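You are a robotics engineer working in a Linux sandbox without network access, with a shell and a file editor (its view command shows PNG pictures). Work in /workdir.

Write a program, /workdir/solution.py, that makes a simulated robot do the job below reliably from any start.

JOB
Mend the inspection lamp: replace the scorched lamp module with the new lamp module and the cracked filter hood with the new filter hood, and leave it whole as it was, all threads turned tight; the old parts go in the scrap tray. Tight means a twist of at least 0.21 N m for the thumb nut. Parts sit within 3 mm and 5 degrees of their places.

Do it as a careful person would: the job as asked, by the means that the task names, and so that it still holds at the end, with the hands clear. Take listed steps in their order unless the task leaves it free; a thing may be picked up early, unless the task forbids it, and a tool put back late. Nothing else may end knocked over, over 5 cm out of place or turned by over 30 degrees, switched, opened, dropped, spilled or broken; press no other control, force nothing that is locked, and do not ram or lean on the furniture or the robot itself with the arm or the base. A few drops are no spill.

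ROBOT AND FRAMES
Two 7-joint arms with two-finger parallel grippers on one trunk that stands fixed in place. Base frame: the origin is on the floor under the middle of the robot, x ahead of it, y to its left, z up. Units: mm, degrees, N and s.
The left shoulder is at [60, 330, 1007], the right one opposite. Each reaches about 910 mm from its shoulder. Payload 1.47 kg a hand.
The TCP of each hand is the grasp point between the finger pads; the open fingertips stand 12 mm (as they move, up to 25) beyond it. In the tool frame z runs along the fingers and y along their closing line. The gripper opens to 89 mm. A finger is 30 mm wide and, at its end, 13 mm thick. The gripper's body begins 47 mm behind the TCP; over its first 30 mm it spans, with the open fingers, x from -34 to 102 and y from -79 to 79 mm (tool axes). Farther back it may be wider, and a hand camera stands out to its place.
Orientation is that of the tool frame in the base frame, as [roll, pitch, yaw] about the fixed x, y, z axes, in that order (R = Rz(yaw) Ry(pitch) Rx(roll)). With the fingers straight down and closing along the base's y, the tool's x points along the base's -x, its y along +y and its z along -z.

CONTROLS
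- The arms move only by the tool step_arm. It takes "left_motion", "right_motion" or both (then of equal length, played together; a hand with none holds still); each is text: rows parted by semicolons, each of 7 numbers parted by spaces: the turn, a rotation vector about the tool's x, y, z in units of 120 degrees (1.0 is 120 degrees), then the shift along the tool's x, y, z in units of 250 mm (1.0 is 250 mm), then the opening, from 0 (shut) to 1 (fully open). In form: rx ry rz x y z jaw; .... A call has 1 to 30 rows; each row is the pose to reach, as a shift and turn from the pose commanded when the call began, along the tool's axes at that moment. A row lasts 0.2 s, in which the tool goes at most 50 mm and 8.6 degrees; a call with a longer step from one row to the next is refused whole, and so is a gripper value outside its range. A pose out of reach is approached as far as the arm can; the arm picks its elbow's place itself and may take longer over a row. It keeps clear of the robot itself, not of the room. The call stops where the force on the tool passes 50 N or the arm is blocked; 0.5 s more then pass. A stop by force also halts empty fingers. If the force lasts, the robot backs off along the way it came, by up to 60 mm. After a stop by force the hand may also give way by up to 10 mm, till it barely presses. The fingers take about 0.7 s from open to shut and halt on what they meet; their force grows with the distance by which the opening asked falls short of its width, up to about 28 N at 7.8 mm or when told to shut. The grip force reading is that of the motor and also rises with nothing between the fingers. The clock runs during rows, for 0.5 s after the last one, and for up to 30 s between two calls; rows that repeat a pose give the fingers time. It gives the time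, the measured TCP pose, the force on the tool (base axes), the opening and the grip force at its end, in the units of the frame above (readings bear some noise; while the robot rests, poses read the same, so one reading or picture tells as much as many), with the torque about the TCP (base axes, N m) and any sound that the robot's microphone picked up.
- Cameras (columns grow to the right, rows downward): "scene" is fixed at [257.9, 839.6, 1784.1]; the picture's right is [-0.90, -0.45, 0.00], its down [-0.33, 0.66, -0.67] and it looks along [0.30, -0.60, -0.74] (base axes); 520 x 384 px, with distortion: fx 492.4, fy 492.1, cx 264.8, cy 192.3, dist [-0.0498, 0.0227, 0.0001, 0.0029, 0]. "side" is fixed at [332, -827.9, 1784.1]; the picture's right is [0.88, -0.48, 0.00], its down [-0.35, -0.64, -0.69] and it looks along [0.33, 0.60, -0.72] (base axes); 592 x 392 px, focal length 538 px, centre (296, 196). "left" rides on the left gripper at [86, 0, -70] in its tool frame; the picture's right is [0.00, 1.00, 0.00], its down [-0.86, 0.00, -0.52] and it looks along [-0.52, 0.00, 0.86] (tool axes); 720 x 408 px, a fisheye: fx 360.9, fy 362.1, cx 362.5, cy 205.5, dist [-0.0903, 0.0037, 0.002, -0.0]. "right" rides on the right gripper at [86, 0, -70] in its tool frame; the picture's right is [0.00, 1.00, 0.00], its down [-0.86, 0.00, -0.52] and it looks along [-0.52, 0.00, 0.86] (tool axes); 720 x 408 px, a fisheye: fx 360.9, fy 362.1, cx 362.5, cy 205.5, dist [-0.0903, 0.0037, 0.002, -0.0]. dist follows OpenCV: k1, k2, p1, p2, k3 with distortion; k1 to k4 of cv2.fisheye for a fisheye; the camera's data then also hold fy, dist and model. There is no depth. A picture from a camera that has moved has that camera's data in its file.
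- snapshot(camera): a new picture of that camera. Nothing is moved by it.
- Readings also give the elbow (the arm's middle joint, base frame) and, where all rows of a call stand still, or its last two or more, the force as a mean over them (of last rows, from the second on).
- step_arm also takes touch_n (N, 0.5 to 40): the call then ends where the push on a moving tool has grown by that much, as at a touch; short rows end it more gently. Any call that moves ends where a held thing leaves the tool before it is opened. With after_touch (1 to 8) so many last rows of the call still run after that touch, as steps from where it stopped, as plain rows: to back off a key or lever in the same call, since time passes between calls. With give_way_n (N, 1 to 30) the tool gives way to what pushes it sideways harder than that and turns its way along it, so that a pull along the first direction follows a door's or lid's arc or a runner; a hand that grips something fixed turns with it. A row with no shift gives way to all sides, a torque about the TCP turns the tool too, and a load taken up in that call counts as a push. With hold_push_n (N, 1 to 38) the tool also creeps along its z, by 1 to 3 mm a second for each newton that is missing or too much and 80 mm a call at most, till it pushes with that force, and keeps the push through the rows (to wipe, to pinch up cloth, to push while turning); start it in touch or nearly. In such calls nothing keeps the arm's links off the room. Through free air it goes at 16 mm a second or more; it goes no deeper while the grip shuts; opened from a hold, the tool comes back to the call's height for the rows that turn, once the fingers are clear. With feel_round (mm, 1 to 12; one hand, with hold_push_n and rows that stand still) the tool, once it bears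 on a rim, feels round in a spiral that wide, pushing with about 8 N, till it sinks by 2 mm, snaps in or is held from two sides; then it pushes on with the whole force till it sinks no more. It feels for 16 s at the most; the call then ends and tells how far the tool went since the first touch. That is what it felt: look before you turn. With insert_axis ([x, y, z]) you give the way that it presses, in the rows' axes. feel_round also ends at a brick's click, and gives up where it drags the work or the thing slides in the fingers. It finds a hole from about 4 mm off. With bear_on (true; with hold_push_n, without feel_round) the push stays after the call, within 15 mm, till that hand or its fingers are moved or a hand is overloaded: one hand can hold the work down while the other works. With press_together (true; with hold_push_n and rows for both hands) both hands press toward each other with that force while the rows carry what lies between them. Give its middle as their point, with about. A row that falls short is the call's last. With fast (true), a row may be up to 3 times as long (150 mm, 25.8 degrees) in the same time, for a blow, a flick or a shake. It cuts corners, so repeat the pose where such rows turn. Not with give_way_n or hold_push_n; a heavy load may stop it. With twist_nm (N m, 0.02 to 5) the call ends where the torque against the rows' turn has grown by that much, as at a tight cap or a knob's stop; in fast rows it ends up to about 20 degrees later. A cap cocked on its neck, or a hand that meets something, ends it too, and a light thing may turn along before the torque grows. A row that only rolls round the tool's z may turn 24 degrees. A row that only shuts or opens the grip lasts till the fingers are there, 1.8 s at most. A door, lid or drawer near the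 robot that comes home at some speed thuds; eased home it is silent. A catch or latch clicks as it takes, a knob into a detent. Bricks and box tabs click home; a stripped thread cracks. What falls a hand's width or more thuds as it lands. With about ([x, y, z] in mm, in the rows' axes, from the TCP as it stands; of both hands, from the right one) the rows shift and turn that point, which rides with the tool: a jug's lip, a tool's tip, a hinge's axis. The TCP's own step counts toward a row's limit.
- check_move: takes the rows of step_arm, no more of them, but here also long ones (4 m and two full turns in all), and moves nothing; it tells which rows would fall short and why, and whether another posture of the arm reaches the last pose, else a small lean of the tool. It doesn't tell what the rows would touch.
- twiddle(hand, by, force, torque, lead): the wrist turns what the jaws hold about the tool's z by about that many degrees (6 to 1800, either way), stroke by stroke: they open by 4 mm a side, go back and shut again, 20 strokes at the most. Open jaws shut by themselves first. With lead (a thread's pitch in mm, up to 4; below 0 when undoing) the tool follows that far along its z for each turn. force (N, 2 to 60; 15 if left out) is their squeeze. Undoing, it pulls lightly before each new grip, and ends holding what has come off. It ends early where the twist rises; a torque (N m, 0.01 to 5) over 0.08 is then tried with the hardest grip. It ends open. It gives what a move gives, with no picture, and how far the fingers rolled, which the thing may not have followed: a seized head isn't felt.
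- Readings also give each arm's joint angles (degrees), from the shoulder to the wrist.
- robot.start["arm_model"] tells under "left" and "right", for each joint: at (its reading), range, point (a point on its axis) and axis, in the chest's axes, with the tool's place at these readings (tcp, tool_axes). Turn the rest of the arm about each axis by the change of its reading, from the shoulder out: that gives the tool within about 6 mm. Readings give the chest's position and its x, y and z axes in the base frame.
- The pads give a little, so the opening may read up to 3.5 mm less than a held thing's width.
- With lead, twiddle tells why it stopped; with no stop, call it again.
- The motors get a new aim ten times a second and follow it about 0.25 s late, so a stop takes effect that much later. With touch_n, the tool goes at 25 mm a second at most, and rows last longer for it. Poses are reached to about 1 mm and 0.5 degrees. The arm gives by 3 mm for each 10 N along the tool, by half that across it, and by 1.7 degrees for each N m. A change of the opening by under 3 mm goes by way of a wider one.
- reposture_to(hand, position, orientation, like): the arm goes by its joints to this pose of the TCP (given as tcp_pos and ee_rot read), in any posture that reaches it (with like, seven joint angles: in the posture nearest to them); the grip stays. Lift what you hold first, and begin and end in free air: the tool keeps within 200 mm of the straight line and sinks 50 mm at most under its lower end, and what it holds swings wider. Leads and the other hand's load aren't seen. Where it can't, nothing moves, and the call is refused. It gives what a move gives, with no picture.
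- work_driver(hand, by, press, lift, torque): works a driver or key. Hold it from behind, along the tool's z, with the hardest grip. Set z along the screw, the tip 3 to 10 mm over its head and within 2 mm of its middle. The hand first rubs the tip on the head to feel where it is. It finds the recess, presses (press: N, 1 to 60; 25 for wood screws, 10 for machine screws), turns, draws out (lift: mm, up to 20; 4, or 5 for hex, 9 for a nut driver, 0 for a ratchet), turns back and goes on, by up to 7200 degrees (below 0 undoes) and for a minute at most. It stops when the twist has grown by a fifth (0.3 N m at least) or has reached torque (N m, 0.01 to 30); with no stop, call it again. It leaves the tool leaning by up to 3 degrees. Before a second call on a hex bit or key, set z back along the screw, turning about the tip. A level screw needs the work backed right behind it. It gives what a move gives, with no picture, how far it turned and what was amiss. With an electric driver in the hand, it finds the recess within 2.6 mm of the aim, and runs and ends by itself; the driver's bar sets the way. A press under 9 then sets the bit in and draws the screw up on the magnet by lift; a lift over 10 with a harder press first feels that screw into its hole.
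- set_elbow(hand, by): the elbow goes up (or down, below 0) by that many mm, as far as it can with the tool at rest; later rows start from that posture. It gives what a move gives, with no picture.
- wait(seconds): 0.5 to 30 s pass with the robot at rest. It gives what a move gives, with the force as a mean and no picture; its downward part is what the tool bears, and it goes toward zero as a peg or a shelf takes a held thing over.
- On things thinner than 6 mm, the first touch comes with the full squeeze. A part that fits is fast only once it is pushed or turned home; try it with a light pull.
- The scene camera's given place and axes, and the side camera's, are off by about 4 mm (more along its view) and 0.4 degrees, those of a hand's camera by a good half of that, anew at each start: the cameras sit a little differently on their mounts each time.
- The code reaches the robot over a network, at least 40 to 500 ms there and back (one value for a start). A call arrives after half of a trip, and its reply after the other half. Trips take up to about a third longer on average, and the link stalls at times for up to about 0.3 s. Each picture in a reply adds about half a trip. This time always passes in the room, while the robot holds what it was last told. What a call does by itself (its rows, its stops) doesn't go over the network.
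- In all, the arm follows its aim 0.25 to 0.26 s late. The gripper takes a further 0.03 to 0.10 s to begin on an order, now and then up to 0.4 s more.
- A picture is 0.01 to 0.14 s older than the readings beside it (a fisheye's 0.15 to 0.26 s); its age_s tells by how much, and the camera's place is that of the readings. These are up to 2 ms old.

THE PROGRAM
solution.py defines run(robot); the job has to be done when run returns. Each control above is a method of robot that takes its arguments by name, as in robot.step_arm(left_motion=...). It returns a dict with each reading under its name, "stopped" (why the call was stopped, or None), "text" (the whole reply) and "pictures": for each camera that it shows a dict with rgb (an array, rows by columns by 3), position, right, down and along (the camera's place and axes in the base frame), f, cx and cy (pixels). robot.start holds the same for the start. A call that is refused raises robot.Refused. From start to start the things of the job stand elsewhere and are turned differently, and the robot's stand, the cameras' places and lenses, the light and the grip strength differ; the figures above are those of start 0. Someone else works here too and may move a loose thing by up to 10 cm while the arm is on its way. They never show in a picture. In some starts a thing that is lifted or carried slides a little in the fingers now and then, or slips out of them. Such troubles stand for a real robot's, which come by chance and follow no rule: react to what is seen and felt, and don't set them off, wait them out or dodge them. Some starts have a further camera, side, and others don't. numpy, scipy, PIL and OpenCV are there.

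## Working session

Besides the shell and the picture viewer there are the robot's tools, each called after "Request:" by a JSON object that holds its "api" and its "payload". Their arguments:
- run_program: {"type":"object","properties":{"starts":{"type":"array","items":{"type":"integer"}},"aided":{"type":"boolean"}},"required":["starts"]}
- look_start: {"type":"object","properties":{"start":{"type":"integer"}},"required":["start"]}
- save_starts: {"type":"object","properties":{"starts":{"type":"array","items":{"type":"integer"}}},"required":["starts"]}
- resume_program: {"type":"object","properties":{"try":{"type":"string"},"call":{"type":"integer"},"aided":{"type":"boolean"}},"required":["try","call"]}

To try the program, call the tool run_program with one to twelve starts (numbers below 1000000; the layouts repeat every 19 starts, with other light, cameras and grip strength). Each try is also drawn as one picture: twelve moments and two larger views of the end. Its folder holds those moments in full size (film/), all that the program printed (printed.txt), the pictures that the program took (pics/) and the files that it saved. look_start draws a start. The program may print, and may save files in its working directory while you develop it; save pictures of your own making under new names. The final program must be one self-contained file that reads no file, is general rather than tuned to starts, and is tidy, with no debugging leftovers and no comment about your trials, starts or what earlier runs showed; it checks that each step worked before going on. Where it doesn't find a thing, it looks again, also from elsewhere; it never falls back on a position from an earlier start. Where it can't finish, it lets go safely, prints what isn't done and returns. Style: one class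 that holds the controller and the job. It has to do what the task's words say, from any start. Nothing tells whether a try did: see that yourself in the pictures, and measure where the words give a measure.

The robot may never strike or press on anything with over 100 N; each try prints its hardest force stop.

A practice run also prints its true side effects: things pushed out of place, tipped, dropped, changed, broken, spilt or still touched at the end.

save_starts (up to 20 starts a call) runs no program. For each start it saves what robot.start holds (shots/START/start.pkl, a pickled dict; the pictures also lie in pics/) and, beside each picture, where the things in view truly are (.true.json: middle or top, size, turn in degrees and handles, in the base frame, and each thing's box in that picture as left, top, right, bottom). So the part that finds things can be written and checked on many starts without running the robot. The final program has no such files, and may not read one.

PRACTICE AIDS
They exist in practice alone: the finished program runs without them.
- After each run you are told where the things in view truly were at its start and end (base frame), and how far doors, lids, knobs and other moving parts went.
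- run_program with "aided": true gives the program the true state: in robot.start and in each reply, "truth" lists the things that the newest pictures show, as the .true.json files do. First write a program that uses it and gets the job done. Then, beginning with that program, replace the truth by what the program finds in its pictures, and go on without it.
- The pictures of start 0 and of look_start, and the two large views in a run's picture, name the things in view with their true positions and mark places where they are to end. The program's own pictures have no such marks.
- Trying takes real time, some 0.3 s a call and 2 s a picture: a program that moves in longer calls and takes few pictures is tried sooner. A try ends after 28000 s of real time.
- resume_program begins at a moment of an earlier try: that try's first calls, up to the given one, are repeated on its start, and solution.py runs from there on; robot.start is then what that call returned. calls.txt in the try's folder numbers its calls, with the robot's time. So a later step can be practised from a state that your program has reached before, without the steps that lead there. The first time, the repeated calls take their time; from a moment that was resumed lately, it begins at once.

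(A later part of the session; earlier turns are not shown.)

```bash
cd /workdir && cat src/a_*.py src/b_*.py src/c_*.py src/d_*.py
```

```text
"""Mend the inspection lamp: new lamp module, new filter hood, old parts into the scrap tray.

Poses are 4 x 4 matrices in the base frame (mm, degrees). A part's origin is the middle of its
underside, with z up and x along its length.
"""
from functools import partial
from itertools import combinations, product
from types import SimpleNamespace

import cv2
import numpy as np
from numpy.linalg import inv, norm
from scipy.spatial.transform import Rotation

UP = np.array([0.0, 0.0, 1.0])
FINGERS_DOWN = np.diag([-1.0, 1.0, -1.0])


# ---------------------------------------------------------------- geometry

def turn(x=0.0, y=0.0, z=0.0):
    """Rotation matrix of a rotation vector."""
    return Rotation.from_rotvec([x, y, z], degrees=True).as_matrix()


def frame(position=(0, 0, 0), rotation=np.eye(3)):
    pose = np.eye(4)
    pose[:3, :3], pose[:3, 3] = rotation, position
    return pose


def upright(position, yaw=0.0):
    return frame(position, turn(z=yaw))


def nudge(change):
    """Pose of a small change: three shifts and a rotation vector."""
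    return frame(change[:3], turn(*change[3:6]))


def moved(pose, by):
    return frame(pose[:3, 3] + by, pose[:3, :3])


def apply(pose, points):
    return np.asarray(points) @ pose[:3, :3].T + pose[:3, 3]


def heading(vector):
    return np.degrees(np.arctan2(vector[1], vector[0]))


def nearest_angle(angle, to, period=360):
    return angle + period * np.round((to - angle) / period)


def tool_axes(yaw, lean=0.0):
    """Fingers down; at yaw 0 the camera is on the robot's side, and a lean raises it."""
    return turn(z=yaw) @ FINGERS_DOWN @ turn(y=lean)


def yaw_and_lean(tool):
    """A tool pose's yaw, and the rotation vector of what is left."""
    _, _, z, w = Rotation.from_matrix(tool[:3, :3] @ FINGERS_DOWN).as_quat()
    yaw = np.degrees(2 * np.arctan2(z, w))
    return yaw, Rotation.from_matrix(tool_axes(yaw).T @ tool[:3, :3]).as_rotvec(degrees=True)


def apart(a, b):
    """Level distance between two poses."""
    return norm(a[:2, 3] - b[:2, 3])


def tilt(pose):
    return np.degrees(np.arccos(np.clip(pose[2, 2], -1, 1)))


def box_points(xs, ys, zs):
    return np.array(list(product(xs, ys, zs)), float)


def fingertip(opening):
    """How far the fingertips stand beyond the TCP."""
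    return np.sqrt(55 ** 2 - (opening / 2 - 8) ** 2) - 29.5


# ---------------------------------------------------------------- pictures

def make_view(picture):
    """A picture with its camera model and the colour channels that the parts stand out in."""
    rgb = picture["rgb"].astype(np.float32)
    pale = (np.ptp(rgb, axis=2) < 0.25 * rgb.max(axis=2)) & (rgb.min(axis=2) > 70)
    rgb /= np.median(rgb[pale], axis=0) if pale.sum() > 500 else 160.0
    r, g, b = cv2.split(cv2.GaussianBlur(rgb, (0, 0), 0.7))
    light = (r + g + b) / 3
    tints = {"brass": np.minimum(np.minimum(r, g) - b, 3 * g - 1.6 * r),
             "violet": np.minimum(b - g, 3 * (b - g) - 4 * (g - r)),
             "red": r - np.maximum(g, b),
             "brown": 2 * np.minimum(3 * (g - b), 2 * (r - g) - (g - b))}
    channels = {name: np.maximum(tint, 0) / (0.3 * light + 0.25) for name, tint in tints.items()}
    channels.update(light=2 * np.sqrt(light), dark=-2 * np.sqrt(light))
    axes = np.column_stack([picture["right"], picture["down"], picture["along"]])
    fisheye = picture.get("model") == "fisheye"
    dist = picture.get("dist")
    return SimpleNamespace(
        rgb=cv2.merge([r, g, b]), channels=channels, fisheye=fisheye,
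        camera=frame(picture["position"], Rotation.from_matrix(axes).as_matrix()),
        lens=np.array([[picture["f"], 0, picture["cx"]],
                       [0, picture.get("fy", picture["f"]), picture["cy"]], [0, 0, 1]], float),
        dist=np.zeros(5) if dist is None else np.array(dist, float),
        clear=np.ones(light.shape, np.uint8))


def project(view, points, camera=None):
    """Pixels of base-frame points; those that are not before the camera land far outside."""
    local = apply(inv(view.camera if camera is None else camera), points)
    ahead = local[:, 2] > 0.2 * norm(local, axis=1)
    local[~ahead] = UP
    if view.fisheye:
        pixels = cv2.fisheye.distortPoints((local[:, :2] / local[:, 2:])[None], view.lens, view.dist)
    else:
        pixels = cv2.projectPoints(local, np.zeros(3), np.zeros(3), view.lens, view.dist)[0]
    return np.where(ahead[:, None], pixels.reshape(-1, 2), -1e4)


def rays(view, pixels):
    """Unit directions in the base frame that these pixels look along."""
    undistort = cv2.fisheye.undistortPoints if view.fisheye else cv2.undistortPoints
    flat = undistort(np.array(pixels, float).reshape(-1, 1, 2), view.lens, view.dist).reshape(-1, 2)
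    along = np.column_stack([flat, np.ones(len(flat))]) @ view.camera[:3, :3].T
    return along / norm(along, axis=1, keepdims=True)


def on_level(view, pixels, height):
    """Where these pixels meet the level plane at that height."""
    along, eye = rays(view, pixels), view.camera[:3, 3]
    return eye + along * ((height - eye[2]) / np.minimum(along[:, 2], -0.05))[:, None]


def sample(image, pixels):
    """Values of an image at an array of pixels; zero outside it."""
    pixels = np.asarray(pixels, np.float32)
    values = cv2.remap(image, np.atleast_2d(pixels[..., 0]), np.atleast_2d(pixels[..., 1]),
                       cv2.INTER_NEAREST if image.dtype == np.uint8 else cv2.INTER_LINEAR)
    return values.reshape(pixels.shape[:-1] + image.shape[2:])


def hide(view, points):
    """Mark the part of the picture that a convex body covers."""
    pixels = project(view, points)
    pixels = pixels[pixels[:, 0] > -5e3].astype(np.int32)
    if len(pixels) > 2:
        cv2.fillConvexPoly(view.clear, cv2.convexHull(pixels), 0)


def hide_hand(view, tool, opening):
    """Mark the fingers, their links and the dark corners outside the lens."""
    if view.fisheye:
        rows, columns = np.indices(view.clear.shape)
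        radius = np.hypot(columns - view.lens[0, 2], rows - view.lens[1, 2])
        view.clear[radius > 0.97 * view.lens[0, 0]] = 0
    half, end = opening / 2, fingertip(opening)
    across = np.linspace(-16, 16, 5)
    for side in (-1, 1):
        hide(view, apply(tool, box_points(across, side * np.array([half - 1, half + 16]),
                                          np.linspace(end - 40, end + 1.5, 5))))
        hide(view, apply(tool, box_points(across * 1.3, side * np.array([0.6 * half, half + 26]),
                                          np.linspace(-60, end - 38, 5))))


def blobs(view, channel, level):
    """Outlines (pixel arrays) of the patches of a colour; thin lines do not part them."""
    mask = (view.channels[channel] > level) & (view.clear > 0)
    mask = cv2.morphologyEx(mask.astype(np.uint8), cv2.MORPH_CLOSE, np.ones((7, 7), np.uint8))
    outlines = cv2.findContours(mask, cv2.RETR_EXTERNAL, cv2.CHAIN_APPROX_NONE)[0]
    return [outline[:, 0].astype(float) for outline in outlines if len(outline) >= 4]


def bare_table(view):
    """Mask of the pixels that are pale, grey and smooth."""
    light = cv2.GaussianBlur(view.rgb.mean(axis=2), (0, 0), 1.0)
    steep = np.hypot(*np.gradient(light))
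    bare = (np.ptp(view.rgb, axis=2) < 0.4 * light) & (light > 0.5) & (light < 1.35) & (steep < 0.03)
    return bare.astype(np.uint8) * view.clear


# ---------------------------------------------------------------- edge models
# An edge is (channel, rows of point, tangent, outward direction): the channel falls outward.
# The channel "either" stands for a step in brightness whichever way it goes.

def arc(centre, radius, middle=0.0, span=360.0):
    count = max(2, int(span / 360 * (16 + 2.5 * radius)))
    angles = np.radians(middle + span * ((np.arange(count) + 0.5) / count - 0.5))
    out = np.column_stack([np.cos(angles), np.sin(angles), np.zeros(count)])
    return np.hstack([centre + radius * out, np.cross(UP, out), out])


def inward(rows):
    return rows * np.repeat([1, 1, -1], 3)


def line(start, end, out, count):
    start, end = np.array(start, float), np.array(end, float)
    points = start + (np.arange(count)[:, None] + 0.5) / count * (end - start)
    return np.hstack([points, np.tile([*(end - start) / norm(end - start), *out], (count, 1))])


def slab(length, width, top, eye, corner, depth=0.0, taper=0.0):
    """Outline of a level plate, or of a box with tapering walls under it, without the corners."""
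    rows = []
    for (half, run, count), yaw in zip([(length / 2, width / 2, 14), (width / 2, length / 2, 24)] * 2,
                                       (0, 90, 180, 270)):
        out, along, _ = turn(z=yaw).T
        middle = half * out + top * UP
        if (eye - middle) @ (depth * out - taper * UP) > 0:
            middle -= taper * out + depth * UP
        rows.append(line(middle - (run - corner) * along, middle + (run - corner) * along, out, count))
    return np.vstack(rows)


def barrel(foot, radius, height, eye, bottom=True, sides=True):
    """Outline of an upright cylinder as seen from the eye."""
    foot = np.array(foot, float)
    facing = heading(eye - foot)
    half = np.degrees(np.arccos(min(1.0, radius / (norm((eye - foot)[:2]) + 1e-6))))
    rows = [arc(foot + height * UP, radius, facing + 180, 360 - 2 * half)]
    if sides and half > 45:
        for side in (-1, 1):
            out = turn(z=facing + side * half)[:, 0]
            rows.append(line(foot + radius * out, foot + radius * out + height * UP, out, 6))
    if bottom and half > 10:
        rows.append(arc(foot, radius, facing, 2 * half))
    return np.vstack(rows)


def edge_steps(view, pose, edges, reach):
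    """Look across each edge for the step that belongs to it, up to `reach` mm away.

    Gives the points (in the part's frame), their normals and found places in the picture,
    and whether a step was found at all.
    """
    rows = np.vstack([r for _, r in edges])
    names = np.concatenate([[name] * len(r) for name, r in edges])
    at, along, out = (project(view, apply(pose, rows[:, :3] + d)) for d in (0, rows[:, 3:6], rows[:, 6:]))
    normal = (along - at)[:, ::-1] * [1, -1]
    normal /= norm(normal, axis=1, keepdims=True) + 1e-9
    normal *= np.where(np.sum(normal * (out - at), axis=1) < 0, -1, 1)[:, None]
    seen = np.all([sample(view.clear, at + k * normal) for k in (-2, 0, 2)], axis=0)
    rows, names, at, normal = rows[seen], names[seen], at[seen], normal[seen]
    if len(rows) < 8:
        return None
    limit = np.maximum(2.0, reach * view.lens[0, 0] / norm(apply(pose, rows[:, :3]) - view.camera[:3, 3], axis=1))
    offsets = np.arange(-np.ceil(limit.max()) - 2, np.ceil(limit.max()) + 2.1, 0.5)
    pixels = at[:, None] + offsets[:, None] * normal[:, None]
    fall = np.zeros((len(rows), len(offsets) - 4))
    for name in set(names):
        values = sample(view.channels["light" if name == "either" else name], pixels[names == name])
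        drop = values[:, :-4] - values[:, 4:]
        fall[names == name] = np.abs(drop) if name == "either" else drop
    clear = sample(view.clear, pixels)
    fall *= clear[:, :-4] * clear[:, 4:]
    offsets, each = offsets[2:-2], np.arange(len(rows))
    best = np.argmax((fall * np.exp(-0.5 * (offsets / limit[:, None]) ** 2))[:, 1:-1], axis=1) + 1
    for _ in range(2):
        best = np.clip(best + np.argmax([fall[each, best + k] for k in (-1, 0, 1)], axis=0) - 1, 1, len(offsets) - 2)
    before, peak, after = (fall[each, best + k] for k in (-1, 0, 1))
    offset = offsets[best] + 0.5 * np.clip((before - after) / (2 * (before - 2 * peak + after) - 1e-9), -1, 1)
    found = (peak > 0.06) & (np.abs(offset) <= limit)
    return rows[:, :3], normal, at + offset[:, None] * normal, found


def fit(views, model, pose, freedom, reach=4.0, mount_freedom=np.zeros(6)):
    """Fit a part's edge model to the views, and with `mount_freedom` the camera's mount too.

    `freedom` gives the spread of the pose's three shifts and three turns, in its own axes.
    Gives the pose, the share and number of edge points that agree with it, the doubt left
    about its place (mm) and the mount's correction.
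    """
    spread = np.concatenate([freedom, mount_freedom]).astype(float)
    free, change = np.flatnonzero(spread), np.zeros(12)
    edges = [model(apply(inv(pose), view.camera[:3, 3])) for view in views]

    def misses(change):
        part, mount = pose @ nudge(change), nudge(change[6:])
        return np.concatenate([np.sum((project(v, apply(part, points), v.camera @ mount) - places) * normal, axis=1)
                               for v, (points, normal, places, _) in steps])

    for distance in (reach, reach, reach / 2, 1.0, 0.6):
        steps = [(view, edge_steps(SimpleNamespace(**{**vars(view), "camera": view.camera @ nudge(change[6:])}),
                                   pose @ nudge(change), edge, distance)) for view, edge in zip(views, edges)]
        steps = [(view, step) for view, step in steps if step is not None]
        if not steps:
            return SimpleNamespace(pose=pose, share=0.0, count=0, doubt=np.inf, mount=np.eye(4))
        found = np.concatenate([step[3] for _, step in steps])
        miss = misses(change)
        slope = np.column_stack([(misses(change + 0.01 * np.eye(12)[k]) - miss) / 0.01 for k in free])
        update = np.zeros(len(free))
        for softness in np.geomspace(1 + distance, 0.5, 6):
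            weight = found / (1 + ((miss + slope @ update) / softness) ** 2)
            doubt = inv(slope.T @ (weight[:, None] * slope) + np.diag(spread[free] ** -2.0))
            update = -doubt @ (slope.T @ (weight * miss) + change[free] / spread[free] ** 2)
        change[free] += update
    agree = found & (np.abs(misses(change)) < 1.0)
    return SimpleNamespace(pose=pose @ nudge(change), share=agree.mean(), count=agree.sum(),
                           doubt=np.sqrt(doubt[0, 0] + doubt[1, 1]), mount=nudge(change[6:]))


# ---------------------------------------------------------------- the parts

STUD_PLACES = (-98.0, 98.0)     # along the lamp
SOCKET_PLACES = (-52.0, 0.0, 52.0)
SOCKET_FLOOR, HOUSING_TOP, HOOD_SEAT, NUT_SEAT, STUD_TOP = 38.0, 46.0, 48.0, 70.0, 85.0
THREAD_LENGTH, PITCH = 7.0, 1.25
LAMP_LEVELS = (SOCKET_FLOOR, HOUSING_TOP, HOOD_SEAT, NUT_SEAT, NUT_SEAT + THREAD_LENGTH)
TRAY_FLOOR = 4.0
GAP = 7.0                       # between an open finger and the part


def nut_edges(eye):
    return [("brass", barrel((0, 0, 0), 14.05, 18, eye, bottom=False)), ("brass", inward(arc(18 * UP, 3.85)))]


def module_edges(eye):
    led = barrel(18.6 * UP, 3.0, 1.7, eye, sides=False)
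    return [("either", arc(22 * UP, 15.4)), ("either", arc(22 * UP, 13.0)), ("violet", led), ("dark", led)]


def scorched_edges(eye):
    return [("brown", barrel((0, 0, 0), 15.4, 22, eye, bottom=False)), ("brown", inward(arc(22 * UP, 13.0)))]


def hood_edges(eye):
    return [("violet", slab(145.6, 39.8, 22, eye, corner=2))]


def stud_edges(eye):
    return [("light", barrel((NUT_SEAT + 2) * UP, 3.0, STUD_TOP - NUT_SEAT - 2, eye, bottom=False))]


def tray_edges(eye):
    return [("red", slab(270, 150, 25, eye, corner=15, depth=25, taper=4))]


# size: length, width, height.
# patch: channel, level, length, width and height of the coloured patch that gives the part away.
# least: the share of its edge points that must be found.
# play: how far it may be from where the fingers took it (three shifts, three turns).
# pull: the force (N) that lifting it may take.
# grasps: lean about the closing line, lean across it, and the fingertips' height over its underside.
LEANED = [(lean, 0, 2.5) for lean in (15, -15, 25, -25, 35, -35)]
NUT = dict(size=(28, 28, 18), edges=nut_edges, patch=("brass", 0.6, 30, 30, 12), least=0.45,
           play=(0.1, 0.5, 2, 0, 0, 0), pull=8, grasps=[(0, 0, 3.0)] + LEANED)
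MODULE = dict(size=(31, 31, 22), edges=module_edges, patch=("violet", 0.4, 7, 7, 19.4), least=0.27,
              play=(0.1, 0.5, 2, 0, 0, 0), pull=18, grasps=[(0, 0, 10.5)] + LEANED)
SCORCHED = dict(size=(31, 31, 22), edges=scorched_edges, patch=("brown", 0.5, 33, 33, 17), least=0.33,
                play=(0.1, 0.5, 2, 0, 0, 0), pull=18, grasps=[(0, 0, 10.5), (8, 0, 10.5), (-8, 0, 10.5)] + LEANED)
HOOD = dict(size=(226, 50, 22), edges=hood_edges, patch=("violet", 0.6, 146, 40, 22), least=0.45,
            play=(3, 1, 2, 0.5, 3, 1), pull=8, grasps=list(product((0, 10, -10, 20, -20), (0, 8, -8, 16, -16), [3.0])))
TRAY = dict(size=(270, 150, 25), edges=tray_edges, patch=("red", 0.6, 270, 150, 18), least=0.45)


def make_part(name, kind, pose=None, seat=None):
    """`seat` is the part's place in the lamp while it is fitted there.

    `hand` and `hold` (the tool's pose in the part's frame) are set while the part is held.
    """
    return SimpleNamespace(name=name, pose=pose, seat=seat, hand=None, hold=None,
                           round=kind["size"][0] == kind["size"][1], **kind)


def grasp(part, lean, side_lean, tip_height):
    """The tool's pose in the part's frame, closing across the part's middle."""
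    width = part.size[1]
    rotation = FINGERS_DOWN @ turn(side_lean, lean)
    tips = box_points((-15, 15), (-width / 2 - 4, width / 2 + 4), [6]) @ rotation.T
    return frame((tip_height - tips[:, 2].min()) * UP, rotation) @ frame([0, 0, 6 - fingertip(width)])


def hand_points(width):
    """Points on the outside of the hand (tool frame), from gripping that width to letting it go."""
    half, end = width / 2, fingertip(width)
    fingers = [box_points((-15, -5, 5, 15), side * np.array([half + 2, half + GAP + thickness]), [end - back])
               for side in (-1, 1) for back, thickness in ((0, 13), (15, 14), (30, 20), (45, 26))]
    palm = box_points(np.linspace(-34, 34, 6), np.linspace(-79, 79, 13), [-47])
    camera = box_points(np.linspace(46, 102, 5), np.linspace(-45, 45, 8), [-47])
    return np.vstack(fingers + [palm, camera])


def body_points(part):
    """Points along the outline of a part's underside and top."""
    length, width, height = part.size
    if part.round:
        return np.vstack([arc(z * UP, width / 2)[::3, :3] for z in (0, height)])
    return box_points(np.linspace(-length / 2, length / 2, 17), (-width / 2, width / 2), (0, height))


def guess_poses(view, part, level):
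    """Poses on that level that the patches of the part's colour suggest."""
    channel, strength, length, width, height = part.patch
    poses = []
    for outline in blobs(view, channel, strength):
        points = on_level(view, outline, level + height)[:, :2].astype(np.float32)
        centre, extent, angle = cv2.minAreaRect(points)
        if part.round:
            if 0.3 * width < min(extent) and max(extent) < 1.9 * width:
                poses.append(upright([*centre, level]))
            continue
        for seen, yaw in ((extent, angle), (extent[::-1], angle + 90)):
            if 0.3 * length < seen[0] < length + 25 and 0.5 * width < seen[1] < width + 25:
                slack = [(-gap, gap) if gap > 3 else (0,) for gap in (np.array([length, width]) - seen) / 2]
                poses += [upright([*centre, level], yaw) @ frame([*shift, 0]) for shift in product(*slack)]
    return poses


def locate_lamp(views):
    """The lamp's rough pose: two brass patches a stud distance apart, each seen from two sides."""
    sights = []
    for view in views:
        for outline in blobs(view, "brass", 0.6):
            (column, row), radius = cv2.minEnclosingCircle(outline.astype(np.float32))
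            middle, rim = rays(view, [(column, row), (column, row + radius + 0.5)])
            sights.append((view.camera[:3, 3], middle, 15.5 / norm(rim - middle)))
    nuts = []
    for (eye_a, a, far_a), (eye_b, b, far_b) in combinations(sights, 2):
        if norm(eye_a - eye_b) > 60 and a @ b < 0.99:
            s, t = np.linalg.lstsq(np.column_stack([a, -b]), eye_b - eye_a, rcond=None)[0]
            gap = norm(eye_a + s * a - eye_b - t * b)
            if gap < 8 + 0.012 * max(s, t) and 0.7 < s / far_a < 1.4 and 0.7 < t / far_b < 1.4:
                nuts.append((t * (eye_a + s * a) + s * (eye_b + t * b)) / (s + t))
    best, best_score = None, 0.0
    for a, b in combinations(nuts, 2):
        error = np.hypot(norm(a - b) - np.ptp(STUD_PLACES), a[2] - b[2])
        if error < 20:
            pose = upright((a + b) / 2 - (NUT_SEAT + 9) * UP, nearest_angle(heading(a - b), 90, 180))
            window = apply(pose, box_points(np.linspace(-65, 65, 7), (-10, 0, 10), [NUT_SEAT]))
            violet = sorted(np.mean(sample(v.channels["violet"], project(v, window)) > 0.5) for v in views)
            score = sum(violet) - error / 40
            if violet[-2] > 0.4 and score > best_score:
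                best, best_score = pose, score
    return best
```

Request:
{"api": "run_program", "payload": {"starts": [8,11,15,16,17,0,7,10,18,1,5,14], "aided": true}}

```text
start 8: the program ran to its end; ended at 922 s after 557 calls; force stops 0; side effects: none; picture: runs/024_start8/film.png
truly, at the start (base frame, mm): filter hood middle [437.0, 227.0, 751.0], turned -11.0 degrees; lamp module middle [605.0, -85.0, 751.0], turned 65.0 degrees; thumb nut middle [480.0, 13.0, 819.0], turned -90.0 degrees; thumb nut middle [480.0, -183.0, 819.0], turned -90.0 degrees; cracked filter hood middle [480.0, -85.0, 799.0], turned -90.0 degrees; tray top [505.0, -323.0, 744.0], turned -82.0 degrees; scrap tray middle [505.0, -323.0, 752.0], turned -82.0 degrees; lamp housing middle [480.0, -85.0, 782.0], turned -90.0 degrees; lamp leaflet middle [812.0, -120.0, 873.0], turned -102.0 degrees; blue last forepart middle [446.0, 395.0, 751.0], turned -180.0 degrees
truly, at the end (base frame, mm): filter hood middle [479.0, -86.0, 799.0], turned -90.0 degrees; lamp module middle [479.0, -85.0, 789.0], turned 6.0 degrees; thumb nut middle [480.0, 13.0, 819.0], turned -78.0 degrees; thumb nut middle [479.0, -183.0, 819.0], turned 164.0 degrees; scorched lamp module middle [510.0, -360.0, 755.0], turned -113.0 degrees; cracked filter hood middle [504.0, -307.0, 755.0], turned -173.0 degrees; tray top [505.0, -323.0, 744.0], turned -82.0 degrees; blue last forepart middle [446.0, 395.0, 751.0], turned -180.0 degrees; yellow last heel middle [529.0, 485.0, 774.0], turned -180.0 degrees; green last forepart middle [452.0, 570.0, 751.0], turned -180.0 degrees; scrap tray middle [505.0, -323.0, 752.0], turned -82.0 degrees; yellow instep block middle [609.0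, 480.0, 763.0], turned -180.0 degrees; orange instep block middle [605.0, 395.0, 763.0], turned -180.0 degrees; orange last heel middle [636.0, 570.0, 774.0], turned -180.0 degrees
the lamp is mended
time 921.6

start 11: the program ran to its end; ended at 1028 s after 561 calls; force stops 0; side effects: none; picture: runs/024_start11/film.png
truly, at the start (base frame, mm): filter hood middle [482.0, 167.0, 751.0], turned -16.0 degrees; lamp module middle [648.0, -126.0, 751.0], turned -123.0 degrees; thumb nut middle [530.0, 63.0, 819.0], turned -90.0 degrees; thumb nut middle [530.0, -133.0, 819.0], turned -90.0 degrees; cracked filter hood middle [530.0, -35.0, 799.0], turned -90.0 degrees; tray top [538.0, -285.0, 744.0], turned -76.0 degrees; scrap tray middle [538.0, -285.0, 752.0], turned -76.0 degrees; lamp housing middle [530.0, -35.0, 782.0], turned -90.0 degrees; blue last forepart middle [496.0, 445.0, 751.0], turned -180.0 degrees
truly, at the end (base frame, mm): filter hood middle [529.0, -35.0, 799.0], turned -90.0 degrees; lamp module middle [529.0, -35.0, 789.0], turned -63.0 degrees; thumb nut middle [530.0, 63.0, 819.0], turned -93.0 degrees; thumb nut middle [529.0, -133.0, 819.0], turned 147.0 degrees; scorched lamp module middle [469.0, -260.0, 755.0], turned -106.0 degrees; cracked filter hood middle [544.0, -299.0, 755.0], turned -166.0 degrees; tray top [538.0, -285.0, 744.0], turned -76.0 degrees; blue last forepart middle [496.0, 445.0, 751.0], turned -180.0 degrees; yellow last heel middle [579.0, 535.0, 774.0], turned -180.0 degrees; green last forepart middle [501.0, 620.0, 751.0], turned -180.0 degrees; scrap tray middle [538.0, -285.0, 752.0], turned -76.0 degrees; orange instep block middle [655.0, 445.0, 763.0], turned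 -180.0 degrees; yellow instep block middle [659.0, 530.0, 763.0], turned -180.0 degrees
the lamp is mended
time 1027.6

start 15: the program ran to its end; ended at 76 s after 34 calls; force stops 0; side effects: none; picture: runs/024_start15/film.png
truly, at the start (base frame, mm): filter hood middle [472.0, 170.0, 751.0], turned 89.0 degrees; lamp module middle [465.0, 348.0, 751.0], turned 1.0 degrees; thumb nut middle [580.0, 113.0, 819.0], turned -90.0 degrees; thumb nut middle [580.0, -83.0, 819.0], turned -90.0 degrees; cracked filter hood middle [580.0, 15.0, 799.0], turned -90.0 degrees; tray top [610.0, -230.0, 744.0], turned -78.0 degrees; lamp housing middle [580.0, 15.0, 782.0], turned -90.0 degrees; blue last forepart middle [546.0, 495.0, 751.0], turned -180.0 degrees
truly, at the end (base frame, mm): filter hood middle [472.0, 170.0, 751.0], turned 89.0 degrees; lamp module middle [465.0, 348.0, 751.0], turned 1.0 degrees; thumb nut middle [580.0, 113.0, 819.0], turned -90.0 degrees; thumb nut middle [580.0, -83.0, 819.0], turned -90.0 degrees; cracked filter hood middle [580.0, 15.0, 799.0], turned -90.0 degrees; tray top [610.0, -230.0, 744.0], turned -78.0 degrees; blue last forepart middle [546.0, 495.0, 751.0], turned -180.0 degrees; yellow last heel middle [629.0, 585.0, 774.0], turned 180.0 degrees; green last forepart middle [552.0, 670.0, 751.0], turned 180.0 degrees
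cannot go on: it found no way there; nothing moved
not done: look the work over; take a thumb nut off; take a thumb nut off; put the cracked hood in the tray; find the scorched module; put the scorched module in the tray; fit the new module; fit the new hood; put a thumb nut on and tighten it; put a thumb nut on and tighten it; check the finished work
time 75.9

start 16: the program ran to its end; ended at 839 s after 529 calls; force stops 0; side effects: none; picture: runs/024_start16/film.png
truly, at the start (base frame, mm): filter hood middle [481.0, 173.0, 751.0], turned 103.0 degrees; lamp module middle [612.0, -20.0, 751.0], turned 133.0 degrees; thumb nut middle [530.0, -37.0, 819.0], turned -90.0 degrees; thumb nut middle [530.0, -233.0, 819.0], turned -90.0 degrees; cracked filter hood middle [530.0, -135.0, 799.0], turned -90.0 degrees; tray top [536.0, -345.0, 744.0], turned -88.0 degrees; lamp housing middle [530.0, -135.0, 782.0], turned -90.0 degrees; scrap tray middle [536.0, -345.0, 752.0], turned -88.0 degrees; blue last forepart middle [496.0, 345.0, 751.0], turned -180.0 degrees
truly, at the end (base frame, mm): filter hood middle [529.0, -134.0, 799.0], turned 90.0 degrees; lamp module middle [529.0, -135.0, 789.0], turned -137.0 degrees; thumb nut middle [529.0, -37.0, 819.0], turned 147.0 degrees; thumb nut middle [529.0, -233.0, 819.0], turned 140.0 degrees; scorched lamp module middle [535.0, -305.0, 755.0], turned 62.0 degrees; cracked filter hood middle [538.0, -360.0, 755.0], turned -178.0 degrees; tray top [536.0, -345.0, 744.0], turned -88.0 degrees; green last forepart middle [502.0, 520.0, 751.0], turned -180.0 degrees; blue last forepart middle [496.0, 345.0, 751.0], turned -180.0 degrees; yellow last heel middle [579.0, 435.0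, 774.0], turned -180.0 degrees; scrap tray middle [536.0, -345.0, 752.0], turned -88.0 degrees; yellow instep block middle [659.0, 430.0, 763.0], turned -180.0 degrees; orange last heel middle [686.0, 520.0, 774.0], turned -180.0 degrees
the lamp is mended
time 839.1

start 17: the program ran to its end; ended at 862 s after 533 calls; force stops 0; side effects: none; picture: runs/024_start17/film.png
truly, at the start (base frame, mm): filter hood middle [622.0, 291.0, 751.0], turned 77.0 degrees; lamp module middle [676.0, -43.0, 751.0], turned -82.0 degrees; thumb nut middle [580.0, 113.0, 819.0], turned -90.0 degrees; thumb nut middle [580.0, -83.0, 819.0], turned -90.0 degrees; cracked filter hood middle [580.0, 15.0, 799.0], turned -90.0 degrees; tray top [554.0, -201.0, 744.0], turned -93.0 degrees; lamp housing middle [580.0, 15.0, 782.0], turned -90.0 degrees; scrap tray middle [554.0, -201.0, 752.0], turned -93.0 degrees
truly, at the end (base frame, mm): filter hood middle [580.0, 15.0, 799.0], turned 90.0 degrees; lamp module middle [579.0, 16.0, 789.0], turned -111.0 degrees; thumb nut middle [579.0, 114.0, 819.0], turned -78.0 degrees; thumb nut middle [580.0, -82.0, 819.0], turned 148.0 degrees; scorched lamp module middle [553.0, -237.0, 755.0], turned -123.0 degrees; cracked filter hood middle [555.0, -185.0, 755.0], turned -2.0 degrees; tray top [554.0, -201.0, 744.0], turned -93.0 degrees; blue last forepart middle [546.0, 495.0, 751.0], turned -180.0 degrees; yellow last heel middle [629.0, 585.0, 774.0], turned -180.0 degrees; green last forepart middle [551.0, 670.0, 751.0], turned -180.0 degrees; scrap tray middle [554.0, -201.0, 752.0], turned -93.0 degrees
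the lamp is mended
time 862.4

start 0: the program ran to its end; ended at 1083 s after 573 calls; force stops 0; side effects: none; picture: runs/024_start0/film.png
truly, at the start (base frame, mm): filter hood middle [670.0, 299.0, 751.0], turned -38.0 degrees; lamp module middle [758.0, 116.0, 751.0], turned -51.0 degrees; thumb nut middle [680.0, 113.0, 819.0], turned -90.0 degrees; thumb nut middle [680.0, -83.0, 819.0], turned -90.0 degrees; cracked filter hood middle [680.0, 15.0, 799.0], turned -90.0 degrees; tray top [671.0, -258.0, 744.0], turned -83.0 degrees; scrap tray middle [671.0, -258.0, 752.0], turned -83.0 degrees; lamp housing middle [680.0, 15.0, 782.0], turned -90.0 degrees
truly, at the end (base frame, mm): filter hood middle [680.0, 16.0, 799.0], turned -90.0 degrees; lamp module middle [679.0, 15.0, 789.0], turned -6.0 degrees; thumb nut middle [679.0, 113.0, 819.0], turned -77.0 degrees; thumb nut middle [680.0, -83.0, 819.0], turned 119.0 degrees; scorched lamp module middle [666.0, -217.0, 755.0], turned -113.0 degrees; cracked filter hood middle [673.0, -274.0, 755.0], turned -173.0 degrees; tray top [671.0, -258.0, 744.0], turned -83.0 degrees; blue last forepart middle [646.0, 495.0, 751.0], turned -180.0 degrees
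the thumb nut is not where it was
the lamp is mended
time 1083.2

start 7: the program ran to its end; ended at 1101 s after 557 calls; force stops 0; side effects: none; picture: runs/024_start7/film.png
truly, at the start (base frame, mm): filter hood middle [784.0, 84.0, 751.0], turned 91.0 degrees; lamp module middle [599.0, 135.0, 751.0], turned -178.0 degrees; thumb nut middle [680.0, 13.0, 819.0], turned -90.0 degrees; thumb nut middle [680.0, -183.0, 819.0], turned -90.0 degrees; cracked filter hood middle [680.0, -85.0, 799.0], turned -90.0 degrees; tray top [700.0, -346.0, 744.0], turned -102.0 degrees; lamp housing middle [680.0, -85.0, 782.0], turned -90.0 degrees; blue last forepart middle [646.0, 395.0, 751.0], turned -180.0 degrees; scrap tray middle [700.0, -346.0, 752.0], turned -102.0 degrees
truly, at the end (base frame, mm): filter hood middle [679.0, -84.0, 799.0], turned 91.0 degrees; lamp module middle [680.0, -85.0, 790.0], turned 167.0 degrees; thumb nut middle [679.0, 13.0, 819.0], turned -76.0 degrees; thumb nut middle [680.0, -183.0, 819.0], turned 149.0 degrees; scorched lamp module middle [693.0, -384.0, 755.0], turned -132.0 degrees; cracked filter hood middle [704.0, -331.0, 755.0], turned -11.0 degrees; tray top [700.0, -346.0, 744.0], turned -102.0 degrees; blue last forepart middle [646.0, 395.0, 751.0], turned -180.0 degrees
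the lamp is mended
time 1101.1

start 10: the program ran to its end; ended at 865 s after 527 calls; force stops 0; side effects: none; picture: runs/024_start10/film.png
truly, at the start (base frame, mm): filter hood middle [569.0, 230.0, 751.0], turned 32.0 degrees; lamp module middle [666.0, 83.0, 751.0], turned -123.0 degrees; thumb nut middle [580.0, 113.0, 819.0], turned -90.0 degrees; thumb nut middle [580.0, -83.0, 819.0], turned -90.0 degrees; cracked filter hood middle [580.0, 15.0, 799.0], turned -90.0 degrees; tray top [600.0, -204.0, 744.0], turned -84.0 degrees; scrap tray middle [600.0, -204.0, 752.0], turned -84.0 degrees; lamp housing middle [580.0, 15.0, 782.0], turned -90.0 degrees; blue last forepart middle [546.0, 495.0, 751.0], turned -180.0 degrees
truly, at the end (base frame, mm): filter hood middle [581.0, 16.0, 799.0], turned 90.0 degrees; lamp module middle [581.0, 16.0, 789.0], turned -93.0 degrees; thumb nut middle [581.0, 114.0, 819.0], turned -79.0 degrees; thumb nut middle [581.0, -82.0, 819.0], turned 148.0 degrees; scorched lamp module middle [537.0, -172.0, 755.0], turned -55.0 degrees; cracked filter hood middle [601.0, -220.0, 755.0], turned -174.0 degrees; tray top [600.0, -204.0, 744.0], turned -84.0 degrees; blue last forepart middle [546.0, 495.0, 751.0], turned -180.0 degrees; yellow last heel middle [629.0, 585.0, 774.0], turned -180.0 degrees; green last forepart middle [551.0, 670.0, 751.0], turned -180.0 degrees
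the lamp is mended
time 864.5

start 18: the program ran to its end; ended at 943 s after 557 calls; force stops 0; side effects: none; picture: runs/024_start18/film.png
truly, at the start (base frame, mm): filter hood middle [517.0, 180.0, 751.0], turned -129.0 degrees; lamp module middle [437.0, -188.0, 751.0], turned 71.0 degrees; thumb nut middle [530.0, 13.0, 819.0], turned -90.0 degrees; thumb nut middle [530.0, -183.0, 819.0], turned -90.0 degrees; cracked filter hood middle [530.0, -85.0, 799.0], turned -90.0 degrees; tray top [585.0, -332.0, 744.0], turned -102.0 degrees; scrap tray middle [585.0, -332.0, 752.0], turned -102.0 degrees; lamp housing middle [530.0, -85.0, 782.0], turned -90.0 degrees; lamp leaflet middle [757.0, 46.0, 873.0], turned -99.0 degrees
truly, at the end (base frame, mm): filter hood middle [530.0, -84.0, 799.0], turned -91.0 degrees; lamp module middle [530.0, -85.0, 789.0], turned 41.0 degrees; thumb nut middle [530.0, 13.0, 819.0], turned -108.0 degrees; thumb nut middle [529.0, -183.0, 819.0], turned 126.0 degrees; scorched lamp module middle [549.0, -362.0, 755.0], turned -132.0 degrees; cracked filter hood middle [588.0, -316.0, 755.0], turned -12.0 degrees; tray top [585.0, -332.0, 744.0], turned -102.0 degrees; blue last forepart middle [496.0, 395.0, 751.0], turned -180.0 degrees; green last forepart middle [502.0, 570.0, 751.0], turned -180.0 degrees; yellow last heel middle [579.0, 485.0, 774.0], turned -180.0 degrees; scrap tray middle [585.0, -332.0, 752.0], turned -102.0 degrees; yellow instep block middle [659.0, 480.0, 763.0], turned -180.0 degrees; orange instep block middle [655.0, 395.0, 763.0], turned -180.0 degrees
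the lamp is mended
time 943.0

start 1: the program ran to its end; ended at 951 s after 562 calls; force stops 0; side effects: none; picture: runs/024_start1/film.png
truly, at the start (base frame, mm): filter hood middle [666.0, 180.0, 751.0], turned 14.0 degrees; lamp module middle [560.0, 24.0, 751.0], turned -129.0 degrees; thumb nut middle [580.0, -37.0, 819.0], turned -90.0 degrees; thumb nut middle [580.0, -233.0, 819.0], turned -90.0 degrees; cracked filter hood middle [580.0, -135.0, 799.0], turned -90.0 degrees; tray top [601.0, -406.0, 744.0], turned -80.0 degrees; blue last forepart middle [546.0, 345.0, 751.0], turned -180.0 degrees; lamp housing middle [580.0, -135.0, 782.0], turned -90.0 degrees; scrap tray middle [601.0, -406.0, 752.0], turned -80.0 degrees
truly, at the end (base frame, mm): filter hood middle [580.0, -135.0, 799.0], turned 90.0 degrees; lamp module middle [580.0, -135.0, 789.0], turned -114.0 degrees; thumb nut middle [580.0, -37.0, 819.0], turned 132.0 degrees; thumb nut middle [580.0, -233.0, 819.0], turned -169.0 degrees; scorched lamp module middle [594.0, -366.0, 755.0], turned -110.0 degrees; cracked filter hood middle [604.0, -421.0, 755.0], turned -170.0 degrees; tray top [601.0, -406.0, 744.0], turned -80.0 degrees; green last forepart middle [552.0, 520.0, 751.0], turned -180.0 degrees; blue last forepart middle [546.0, 345.0, 751.0], turned -180.0 degrees; yellow last heel middle [629.0, 435.0, 774.0], turned -180.0 degrees; scrap tray middle [601.0, -406.0, 752.0], turned -80.0 degrees
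the cracked hood has slipped out of the right hand
the thumb nut is not where it was
the lamp is mended
time 950.9

start 5: the program ran to its end; ended at 1020 s after 550 calls; force stops 0; side effects: none; picture: runs/024_start5/film.png
truly, at the start (base frame, mm): filter hood middle [574.0, 324.0, 751.0], turned -94.0 degrees; lamp module middle [690.0, 161.0, 751.0], turned -2.0 degrees; thumb nut middle [580.0, 163.0, 819.0], turned -90.0 degrees; thumb nut middle [580.0, -33.0, 819.0], turned -90.0 degrees; cracked filter hood middle [580.0, 65.0, 799.0], turned -90.0 degrees; tray top [644.0, -181.0, 744.0], turned -92.0 degrees; lamp housing middle [580.0, 65.0, 782.0], turned -90.0 degrees; scrap tray middle [644.0, -181.0, 752.0], turned -92.0 degrees
truly, at the end (base frame, mm): filter hood middle [580.0, 65.0, 799.0], turned -90.0 degrees; lamp module middle [580.0, 66.0, 789.0], turned 14.0 degrees; thumb nut middle [579.0, 164.0, 819.0], turned -67.0 degrees; thumb nut middle [580.0, -32.0, 819.0], turned 163.0 degrees; scorched lamp module middle [614.0, -216.0, 755.0], turned -117.0 degrees; cracked filter hood middle [644.0, -165.0, 755.0], turned -2.0 degrees; tray top [644.0, -181.0, 744.0], turned -92.0 degrees; blue last forepart middle [546.0, 545.0, 751.0], turned -180.0 degrees; yellow last heel middle [629.0, 635.0, 774.0], turned -180.0 degrees
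the new hood has slipped out of the left hand
the lamp is mended
time 1019.9

start 14: the program ran to its end; ended at 722 s after 390 calls; force stops 0; side effects: none; picture: runs/024_start14/film.png
truly, at the start (base frame, mm): filter hood middle [706.0, 308.0, 751.0], turned -15.0 degrees; lamp module middle [513.0, 86.0, 751.0], turned -61.0 degrees; thumb nut middle [630.0, 163.0, 819.0], turned -90.0 degrees; thumb nut middle [630.0, -33.0, 819.0], turned -90.0 degrees; cracked filter hood middle [630.0, 65.0, 799.0], turned -90.0 degrees; tray top [626.0, -181.0, 744.0], turned -101.0 degrees; scrap tray middle [626.0, -181.0, 752.0], turned -101.0 degrees; lamp housing middle [630.0, 65.0, 782.0], turned -90.0 degrees
truly, at the end (base frame, mm): filter hood middle [687.0, 200.0, 767.0], turned -1.0 degrees; lamp module middle [630.0, 117.0, 789.0], turned -90.0 degrees; lamp module middle [630.0, 65.0, 789.0], turned -30.0 degrees; lamp module middle [630.0, 13.0, 789.0], turned -90.0 degrees; thumb nut middle [529.0, 164.0, 749.0], turned -84.0 degrees; thumb nut middle [531.0, -14.0, 749.0], turned 165.0 degrees; scorched lamp module middle [618.0, -217.0, 755.0], turned -131.0 degrees; cracked filter hood middle [628.0, -165.0, 755.0], turned -11.0 degrees; tray top [626.0, -181.0, 744.0], turned -101.0 degrees; blue last forepart middle [596.0, 545.0, 751.0], turned -180.0 degrees
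the new hood has slipped out of the left hand
cannot go on: the new hood is nowhere to be seen
not done: fit the new hood; put a thumb nut on and tighten it; put a thumb nut on and tighten it; check the finished work
time 721.7
```

```bash
cd /workdir && tail -22 runs/024_start15/trace.txt | cut -c1-220; echo; grep -n "EXC" -B14 -A30 runs/024_start14/trace.txt | cut -c1-200 | head -90
```

```text
  File "/workdir/main.py", line 620, in look_at
    self.travel(hand, frame(point - rotation @ place, rotation))
    ~~~~~~~~~~~^^^^^^^^^^^^^^^^^^^^^^^^^^^^^^^^^^^^^^^^^^^^^^^^^
  File "/workdir/main.py", line 590, in travel
    self.park("left" if hand == "right" else "right")
    ~~~~~~~~~^^^^^^^^^^^^^^^^^^^^^^^^^^^^^^^^^^^^^^^^
  File "/workdir/main.py", line 584, in park
    self.reading.update(self.robot.reposture_to(hand=hand, position=self.reading[f"{hand}_tcp_pos"],
                        ~~~~~~~~~~~~~~~~~~~~~~~^^^^^^^^^^^^^^^^^^^^^^^^^^^^^^^^^^^^^^^^^^^^^^^^^^^^^
                                                orientation=self.reading[f"{hand}_ee_rot"], like=ELBOW_OUT))
                                                ^^^^^^^^^^^^^^^^^^^^^^^^^^^^^^^^^^^^^^^^^^^^^^^^^^^^^^^^^^^
  File "/workdir/dev.py", line 14, in reposture_to
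    o=s.r.reposture_to(**k); s.n+=1; s.t=o['time']; s.out('   . %d reposture %s %s'%(s.n,k['hand'],o[k['hand']+'_joint angles'])); return o
    return self._answer()
           ~~~~~~~~~~~~^^
Refused: it found no way there; nothing moved

  70.8    . 32 r n=1  z=1056.8 w=14.1 F=[-0.3  0.8 -0.7] Mz=-0.02   q=[ -23  -32    1  132    1   81 -173]
  75.9    . 33 reposture right [-106.5, 76.4, 135.3, 125.7, -49.2, 114.9, -115.9]

315- 577.0 <track True new hood at [705.9 308.8 750.6] err [-0.1  0.8 -0.4] tilt 0 dyaw -0.0 18 26] [0.12 18] [0.66 97] [1.00 76] [0.93 71]
316- 580.6    . 306 l n=11 {'touch_n': 5} z=765.7 w=64.1 F=[ 0.3 -0.2  0.3] Mz=0.00   q=[ -39   76   72   75  -71   77 -163]
317- 581.9 <track True new hood at [705.6 308.9 750.6] err [-0.4  0.9 -0.4] tilt 0 dyaw -0.0 66 97] [1.00 76] [0.93 71] [0.98 59] [0.84 52]
318- 583.6    . 309 l n=1  z=765.8 w=64.1 F=[0.4 0.3 0.5] Mz=0.03   q=[ -39   76   72   76  -71   77 -162]
319- 585.3    . 310 l n=1  z=765.9 w=50.3 F=[-0.4  0.2  0.7] Mz=0.01   q=[ -39   76   72   76  -71   77 -163]
320- 585.3 <close_on True new hood at [705.6 308.9 750.6] err [-0.4  0.9 -0.4] tilt 0 dyaw -0.0 
321- 585.3 >lift new hood
322- 588.1    . 311 l n=10 {'touch_n': 8} z=789.8 w=50.3 F=[ 0.1  0.1 -0.3] Mz=0.03   q=[ -38   73   73   75  -69   79 -163]
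323- 590.0    . 312 l n=5  z=888.3 w=50.3 F=[ 0.3 -0.2 -0.2] Mz=-0.02   q=[ -37   66   78   69  -64   88 -166]
324- 591.3 <sits_well True new hood at [708.7 307.2 873.1] err [-0.3  1.2 -0.9] tilt 0 dyaw -0.1 hold [-0.6  0.7 26.4] 95 57] [0.95 57] [0.95 57] [0.95 57] [0.68 52]
325- 591.3 <lift True new hood at [708.7 307.2 873.1] err [-0.3  1.2 -0.9] tilt 0 dyaw -0.1 hold [-0.6  0.7 26.4] 
326- 591.3 <fetch True new hood at [708.7 307.2 873.1] err [-0.3  1.2 -0.9] tilt 0 dyaw -0.1 hold [-0.6  0.7 26.4] 
327- 591.3 >measure lamp
328- 594.5    . 315 l n=14  z=907.3 w=0.0 F=[ 0.1 -0.4  0.7] Mz=0.02 stopped in row 9 (left hand): the held thing left the tool; the comman ['heard: thud'] q=[-43  56  82  93 -56  81 -97]
329: 594.5 EXC InterruptedError('the new hood has slipped out of the left hand')
330- 594.5 >search new hood
331- 596.9    . 316 l n=7  z=1070.1 w=88.8 F=[-0.5  0.5  0.2] Mz=0.01   q=[ -45   48  103   90  -47   99 -126]
332- 600.4    . 319 l n=4  z=1070.0 w=88.8 F=[-0.8 -0.5 -0.6] Mz=0.00   q=[ -64   53  110   97  -50  102 -136]
333- 601.8 <track True lamp at [629.9  65.9 782.1] err [-0.1  0.9  0.1] tilt 0 dyaw 0.1 95 57] [0.95 57] [0.95 57] [0.68 52] [0.52 499]
334- 601.8 <identify False new hood at [619.5 209.2 891.9] err [-67.5   9.2 124.9] tilt 115 dyaw 39.1 5 57] [0.68 52] [0.52 499] [0.25 38] [0.97 147]
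335- 603.9    . 322 l n=3  z=1067.0 w=88.8 F=[0.5 0.4 0.1] Mz=0.01   q=[ -49   52   98   79  -53  103 -142]
336- 607.8    . 325 l n=5  z=1069.1 w=88.8 F=[ 0.3  0.1 -0.4] Mz=0.04   q=[ -30   50   92   72  -52  103 -133]
337- 609.0 <track True lamp at [630.2  65.6 782.1] err [0.2 0.6 0.1] tilt 0 dyaw 0.2  52] [0.52 499] [0.25 38] [0.97 147] [0.66 635]
338- 609.0 <identify False new hood at [619.5 209.2 891.9] err [-67.5   9.2 124.9] tilt 115 dyaw 39.1 499] [0.25 38] [0.97 147] [0.66 635] [0.95 144]
339- 611.3    . 328 l n=4  z=1070.2 w=88.8 F=[0.5 0.1 0.1] Mz=0.02   q=[ -25   48   94   78  -49  101 -122]
340- 615.2    . 331 l n=5  z=1070.3 w=88.8 F=[-0.3 -0.2  0.2] Mz=-0.01   q=[ -51   51  106   92  -50  101 -130]
341- 618.9    . 334 l n=5  z=1068.0 w=88.8 F=[-0.1 -1.3 -0.4] Mz=-0.02   q=[ -68   56  112   96  -53  104 -141]
342- 620.2 <track True lamp at [629.9  65.5 782.1] err [-0.1  0.5  0.1] tilt 0 dyaw 0.1 38] [0.97 147] [0.66 635] [0.95 144] [0.57 828]
343- 620.2 <identify False new hood at [619.5 209.2 891.9] err [-67.5   9.2 124.9] tilt 115 dyaw 39.1 26 39] [0.21 32] [0.16 25] [0.16 25] [0.14 21]
344- 624.5    . 337 l n=8  z=1058.7 w=88.8 F=[0.  0.5 0.2] Mz=-0.02   q=[-110   72  135  126  -47  112 -119]
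345- 629.8    . 338 r n=19  z=1068.4 w=88.9 F=[ 0.8 -0.7  0. ] Mz=0.01   q=[  13   46   60   49  -40  101 -125]
346- 634.4    . 341 r n=5  z=1069.4 w=88.9 F=[-0.7 -1.2  0.6] Mz=0.00   q=[ -22   31   73   80  -30   90 -131]
347- 638.3    . 344 r n=5  z=1068.4 w=88.9 F=[-0.1 -0.3  0.4] Mz=0.00   q=[ -57   24   89   95  -24   85 -146]
348- 639.6 <track True lamp at [630.2  64.5 782.1] err [ 0.2 -0.5  0.1] tilt 0 dyaw 0.1 21 32] [0.16 25] [0.16 25] [0.14 21] [0.57 828]
349- 639.6 <identify False new hood at [619.5 209.2 891.9] err [-67.5   9.2 124.9] tilt 115 dyaw 39.1 9 151] [0.41 43] [0.41 43] [0.44 46] [0.99 150]
350- 644.2    . 347 r n=11  z=1056.9 w=88.9 F=[-0.3  0.1 -0.8] Mz=0.03   q=[-128   58  135  128  -37   98 -131]
351- 646.3    . 348 reposture right [-107.3, 76.7, 135.6, 125.8, -49.1, 115.4, -115.8]
352- 651.3    . 349 l n=17  z=1070.0 w=88.8 F=[0.3 0.2 0. ] Mz=-0.03   q=[   2   54   74   37  -56  109 -140]
353- 655.1    . 352 l n=5  z=1069.7 w=88.8 F=[ 0.4 -0.6  0.1] Mz=-0.02   q=[ -24   51   82   58  -52  104 -144]
354- 659.6    . 355 l n=5  z=1071.4 w=88.8 F=[-0.5 -0.2 -0.3] Mz=-0.01   q=[ -41   50   86   63  -52  104 -155]
355- 661.0 <track True lamp at [630.3  65.5 782.1] err [0.3 0.5 0.1] tilt 0 dyaw 0.1 1 43] [0.41 43] [0.44 46] [0.99 150] [0.70 1015]
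356- 661.0 <identify False new hood at [619.5 209.2 891.9] err [-67.5   9.2 124.9] tilt 115 dyaw 39.1 9 150] [0.17 22] [0.27 36] [0.09 14] [0.28 42]
357- 665.1    . 358 l n=11  z=1057.5 w=88.8 F=[-0.1  0.5 -0.2] Mz=0.04   q=[-119   66  134  128  -42  105 -125]
358- 670.0    . 359 r n=20  z=1071.0 w=88.9 F=[ 0.5 -0.4  0.3] Mz=-0.01   q=[  14   55   73   34  -56  110 -131]
359- 673.9    . 362 reposture left [-106.8, 76.4, 135.6, 125.7, -49.0, 115.5, -116.1]
--
362- 681.7 <track True lamp at [630.6  64.7 782.1] err [ 0.6 -0.3  0.1] tilt 0 dyaw 0.1  [0.70 1022] [0.71 1028] [0.71 1028] [0.71 1028]
363- 681.7 <identify False new hood at [619.5 209.2 891.9] err [-67.5   9.2 124.9] tilt 115 dyaw 39.1  41] [0.37 42] [0.99 150] [0.99 151] [0.99 150]
364- 687.1    . 369 r n=14  z=1055.9 w=88.9 F=[-0.5 -1.1 -0.1] Mz=-0.02   q=[-114   71  134  126  -46  109 -122]
365- 691.0    . 370 l n=14  z=1071.1 w=88.8 F=[ 0.8  0.1 -0.1] Mz=-0.02   q=[ -43   42  106   99  -41   94 -115]
366- 694.8    . 373 l n=5  z=1068.5 w=88.8 F=[-0.4  0.1 -0.1] Mz=0.01   q=[ -67   53  120  111  -44   99 -122]
367- 698.6    . 376 l n=5  z=1068.9 w=88.8 F=[-0.8 -0.2  0.4] Mz=0.02   q=[ -82   63  125  113  -50  106 -134]
368- 699.9 <track True lamp at [629.4  65.5 782.1] err [-0.6  0.5  0.1] tilt 0 dyaw 0.0 01] [0.49 705] [0.49 701] [0.49 705] [0.49 701]
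369- 699.9 <identify False new hood at [619.5 209.2 891.9] err [-67.5   9.2 124.9] tilt 115 dyaw 39.1 24 34] [0.25 38] [0.18 28] [0.18 28] [0.17 26]
370- 703.1    . 379 l n=6  z=1057.6 w=88.8 F=[0.2 0.6 0.9] Mz=-0.01   q=[-110   74  135  126  -47  112 -118]
371- 707.7    . 380 r n=18  z=1073.2 w=88.9 F=[-0.3  1.  -0.1] Mz=-0.01   q=[  -4   32   72   78  -30   91 -116]
372- 711.5    . 383 r n=5  z=1068.4 w=88.9 F=[0.3 0.3 0.4] Mz=0.03   q=[ -53   22  101  102  -22   83 -128]
373- 715.3    . 386 r n=5  z=1069.3 w=88.9 F=[-0.2 -0.4  0.7] Mz=-0.03   q=[ -78   38  119  111  -32   89 -133]
374- 716.6 <track True lamp at [629.9  64.5 782.1] err [-0.1 -0.5  0.1] tilt 0 dyaw 0.1 26] [0.53 733] [0.53 736] [0.53 736] [0.53 736]
375- 716.6 <identify False new hood at [619.5 209.2 891.9] err [-67.5   9.2 124.9] tilt 115 dyaw 39.1 8 57] [0.36 48] [0.98 149] [0.36 54] [0.46 70]
376: 716.6 EXC RuntimeError('the new hood is nowhere to be seen')
377- 720.4    . 389 r n=10  z=1054.0 w=88.9 F=[ 0.3 -0.6 -0.7] Mz=0.03   q=[-120   65  134  128  -42  104 -126]
378- 721.7    . 390 reposture right [-107.1, 77.0, 135.1, 125.9, -49.1, 115.2, -116.3]
```

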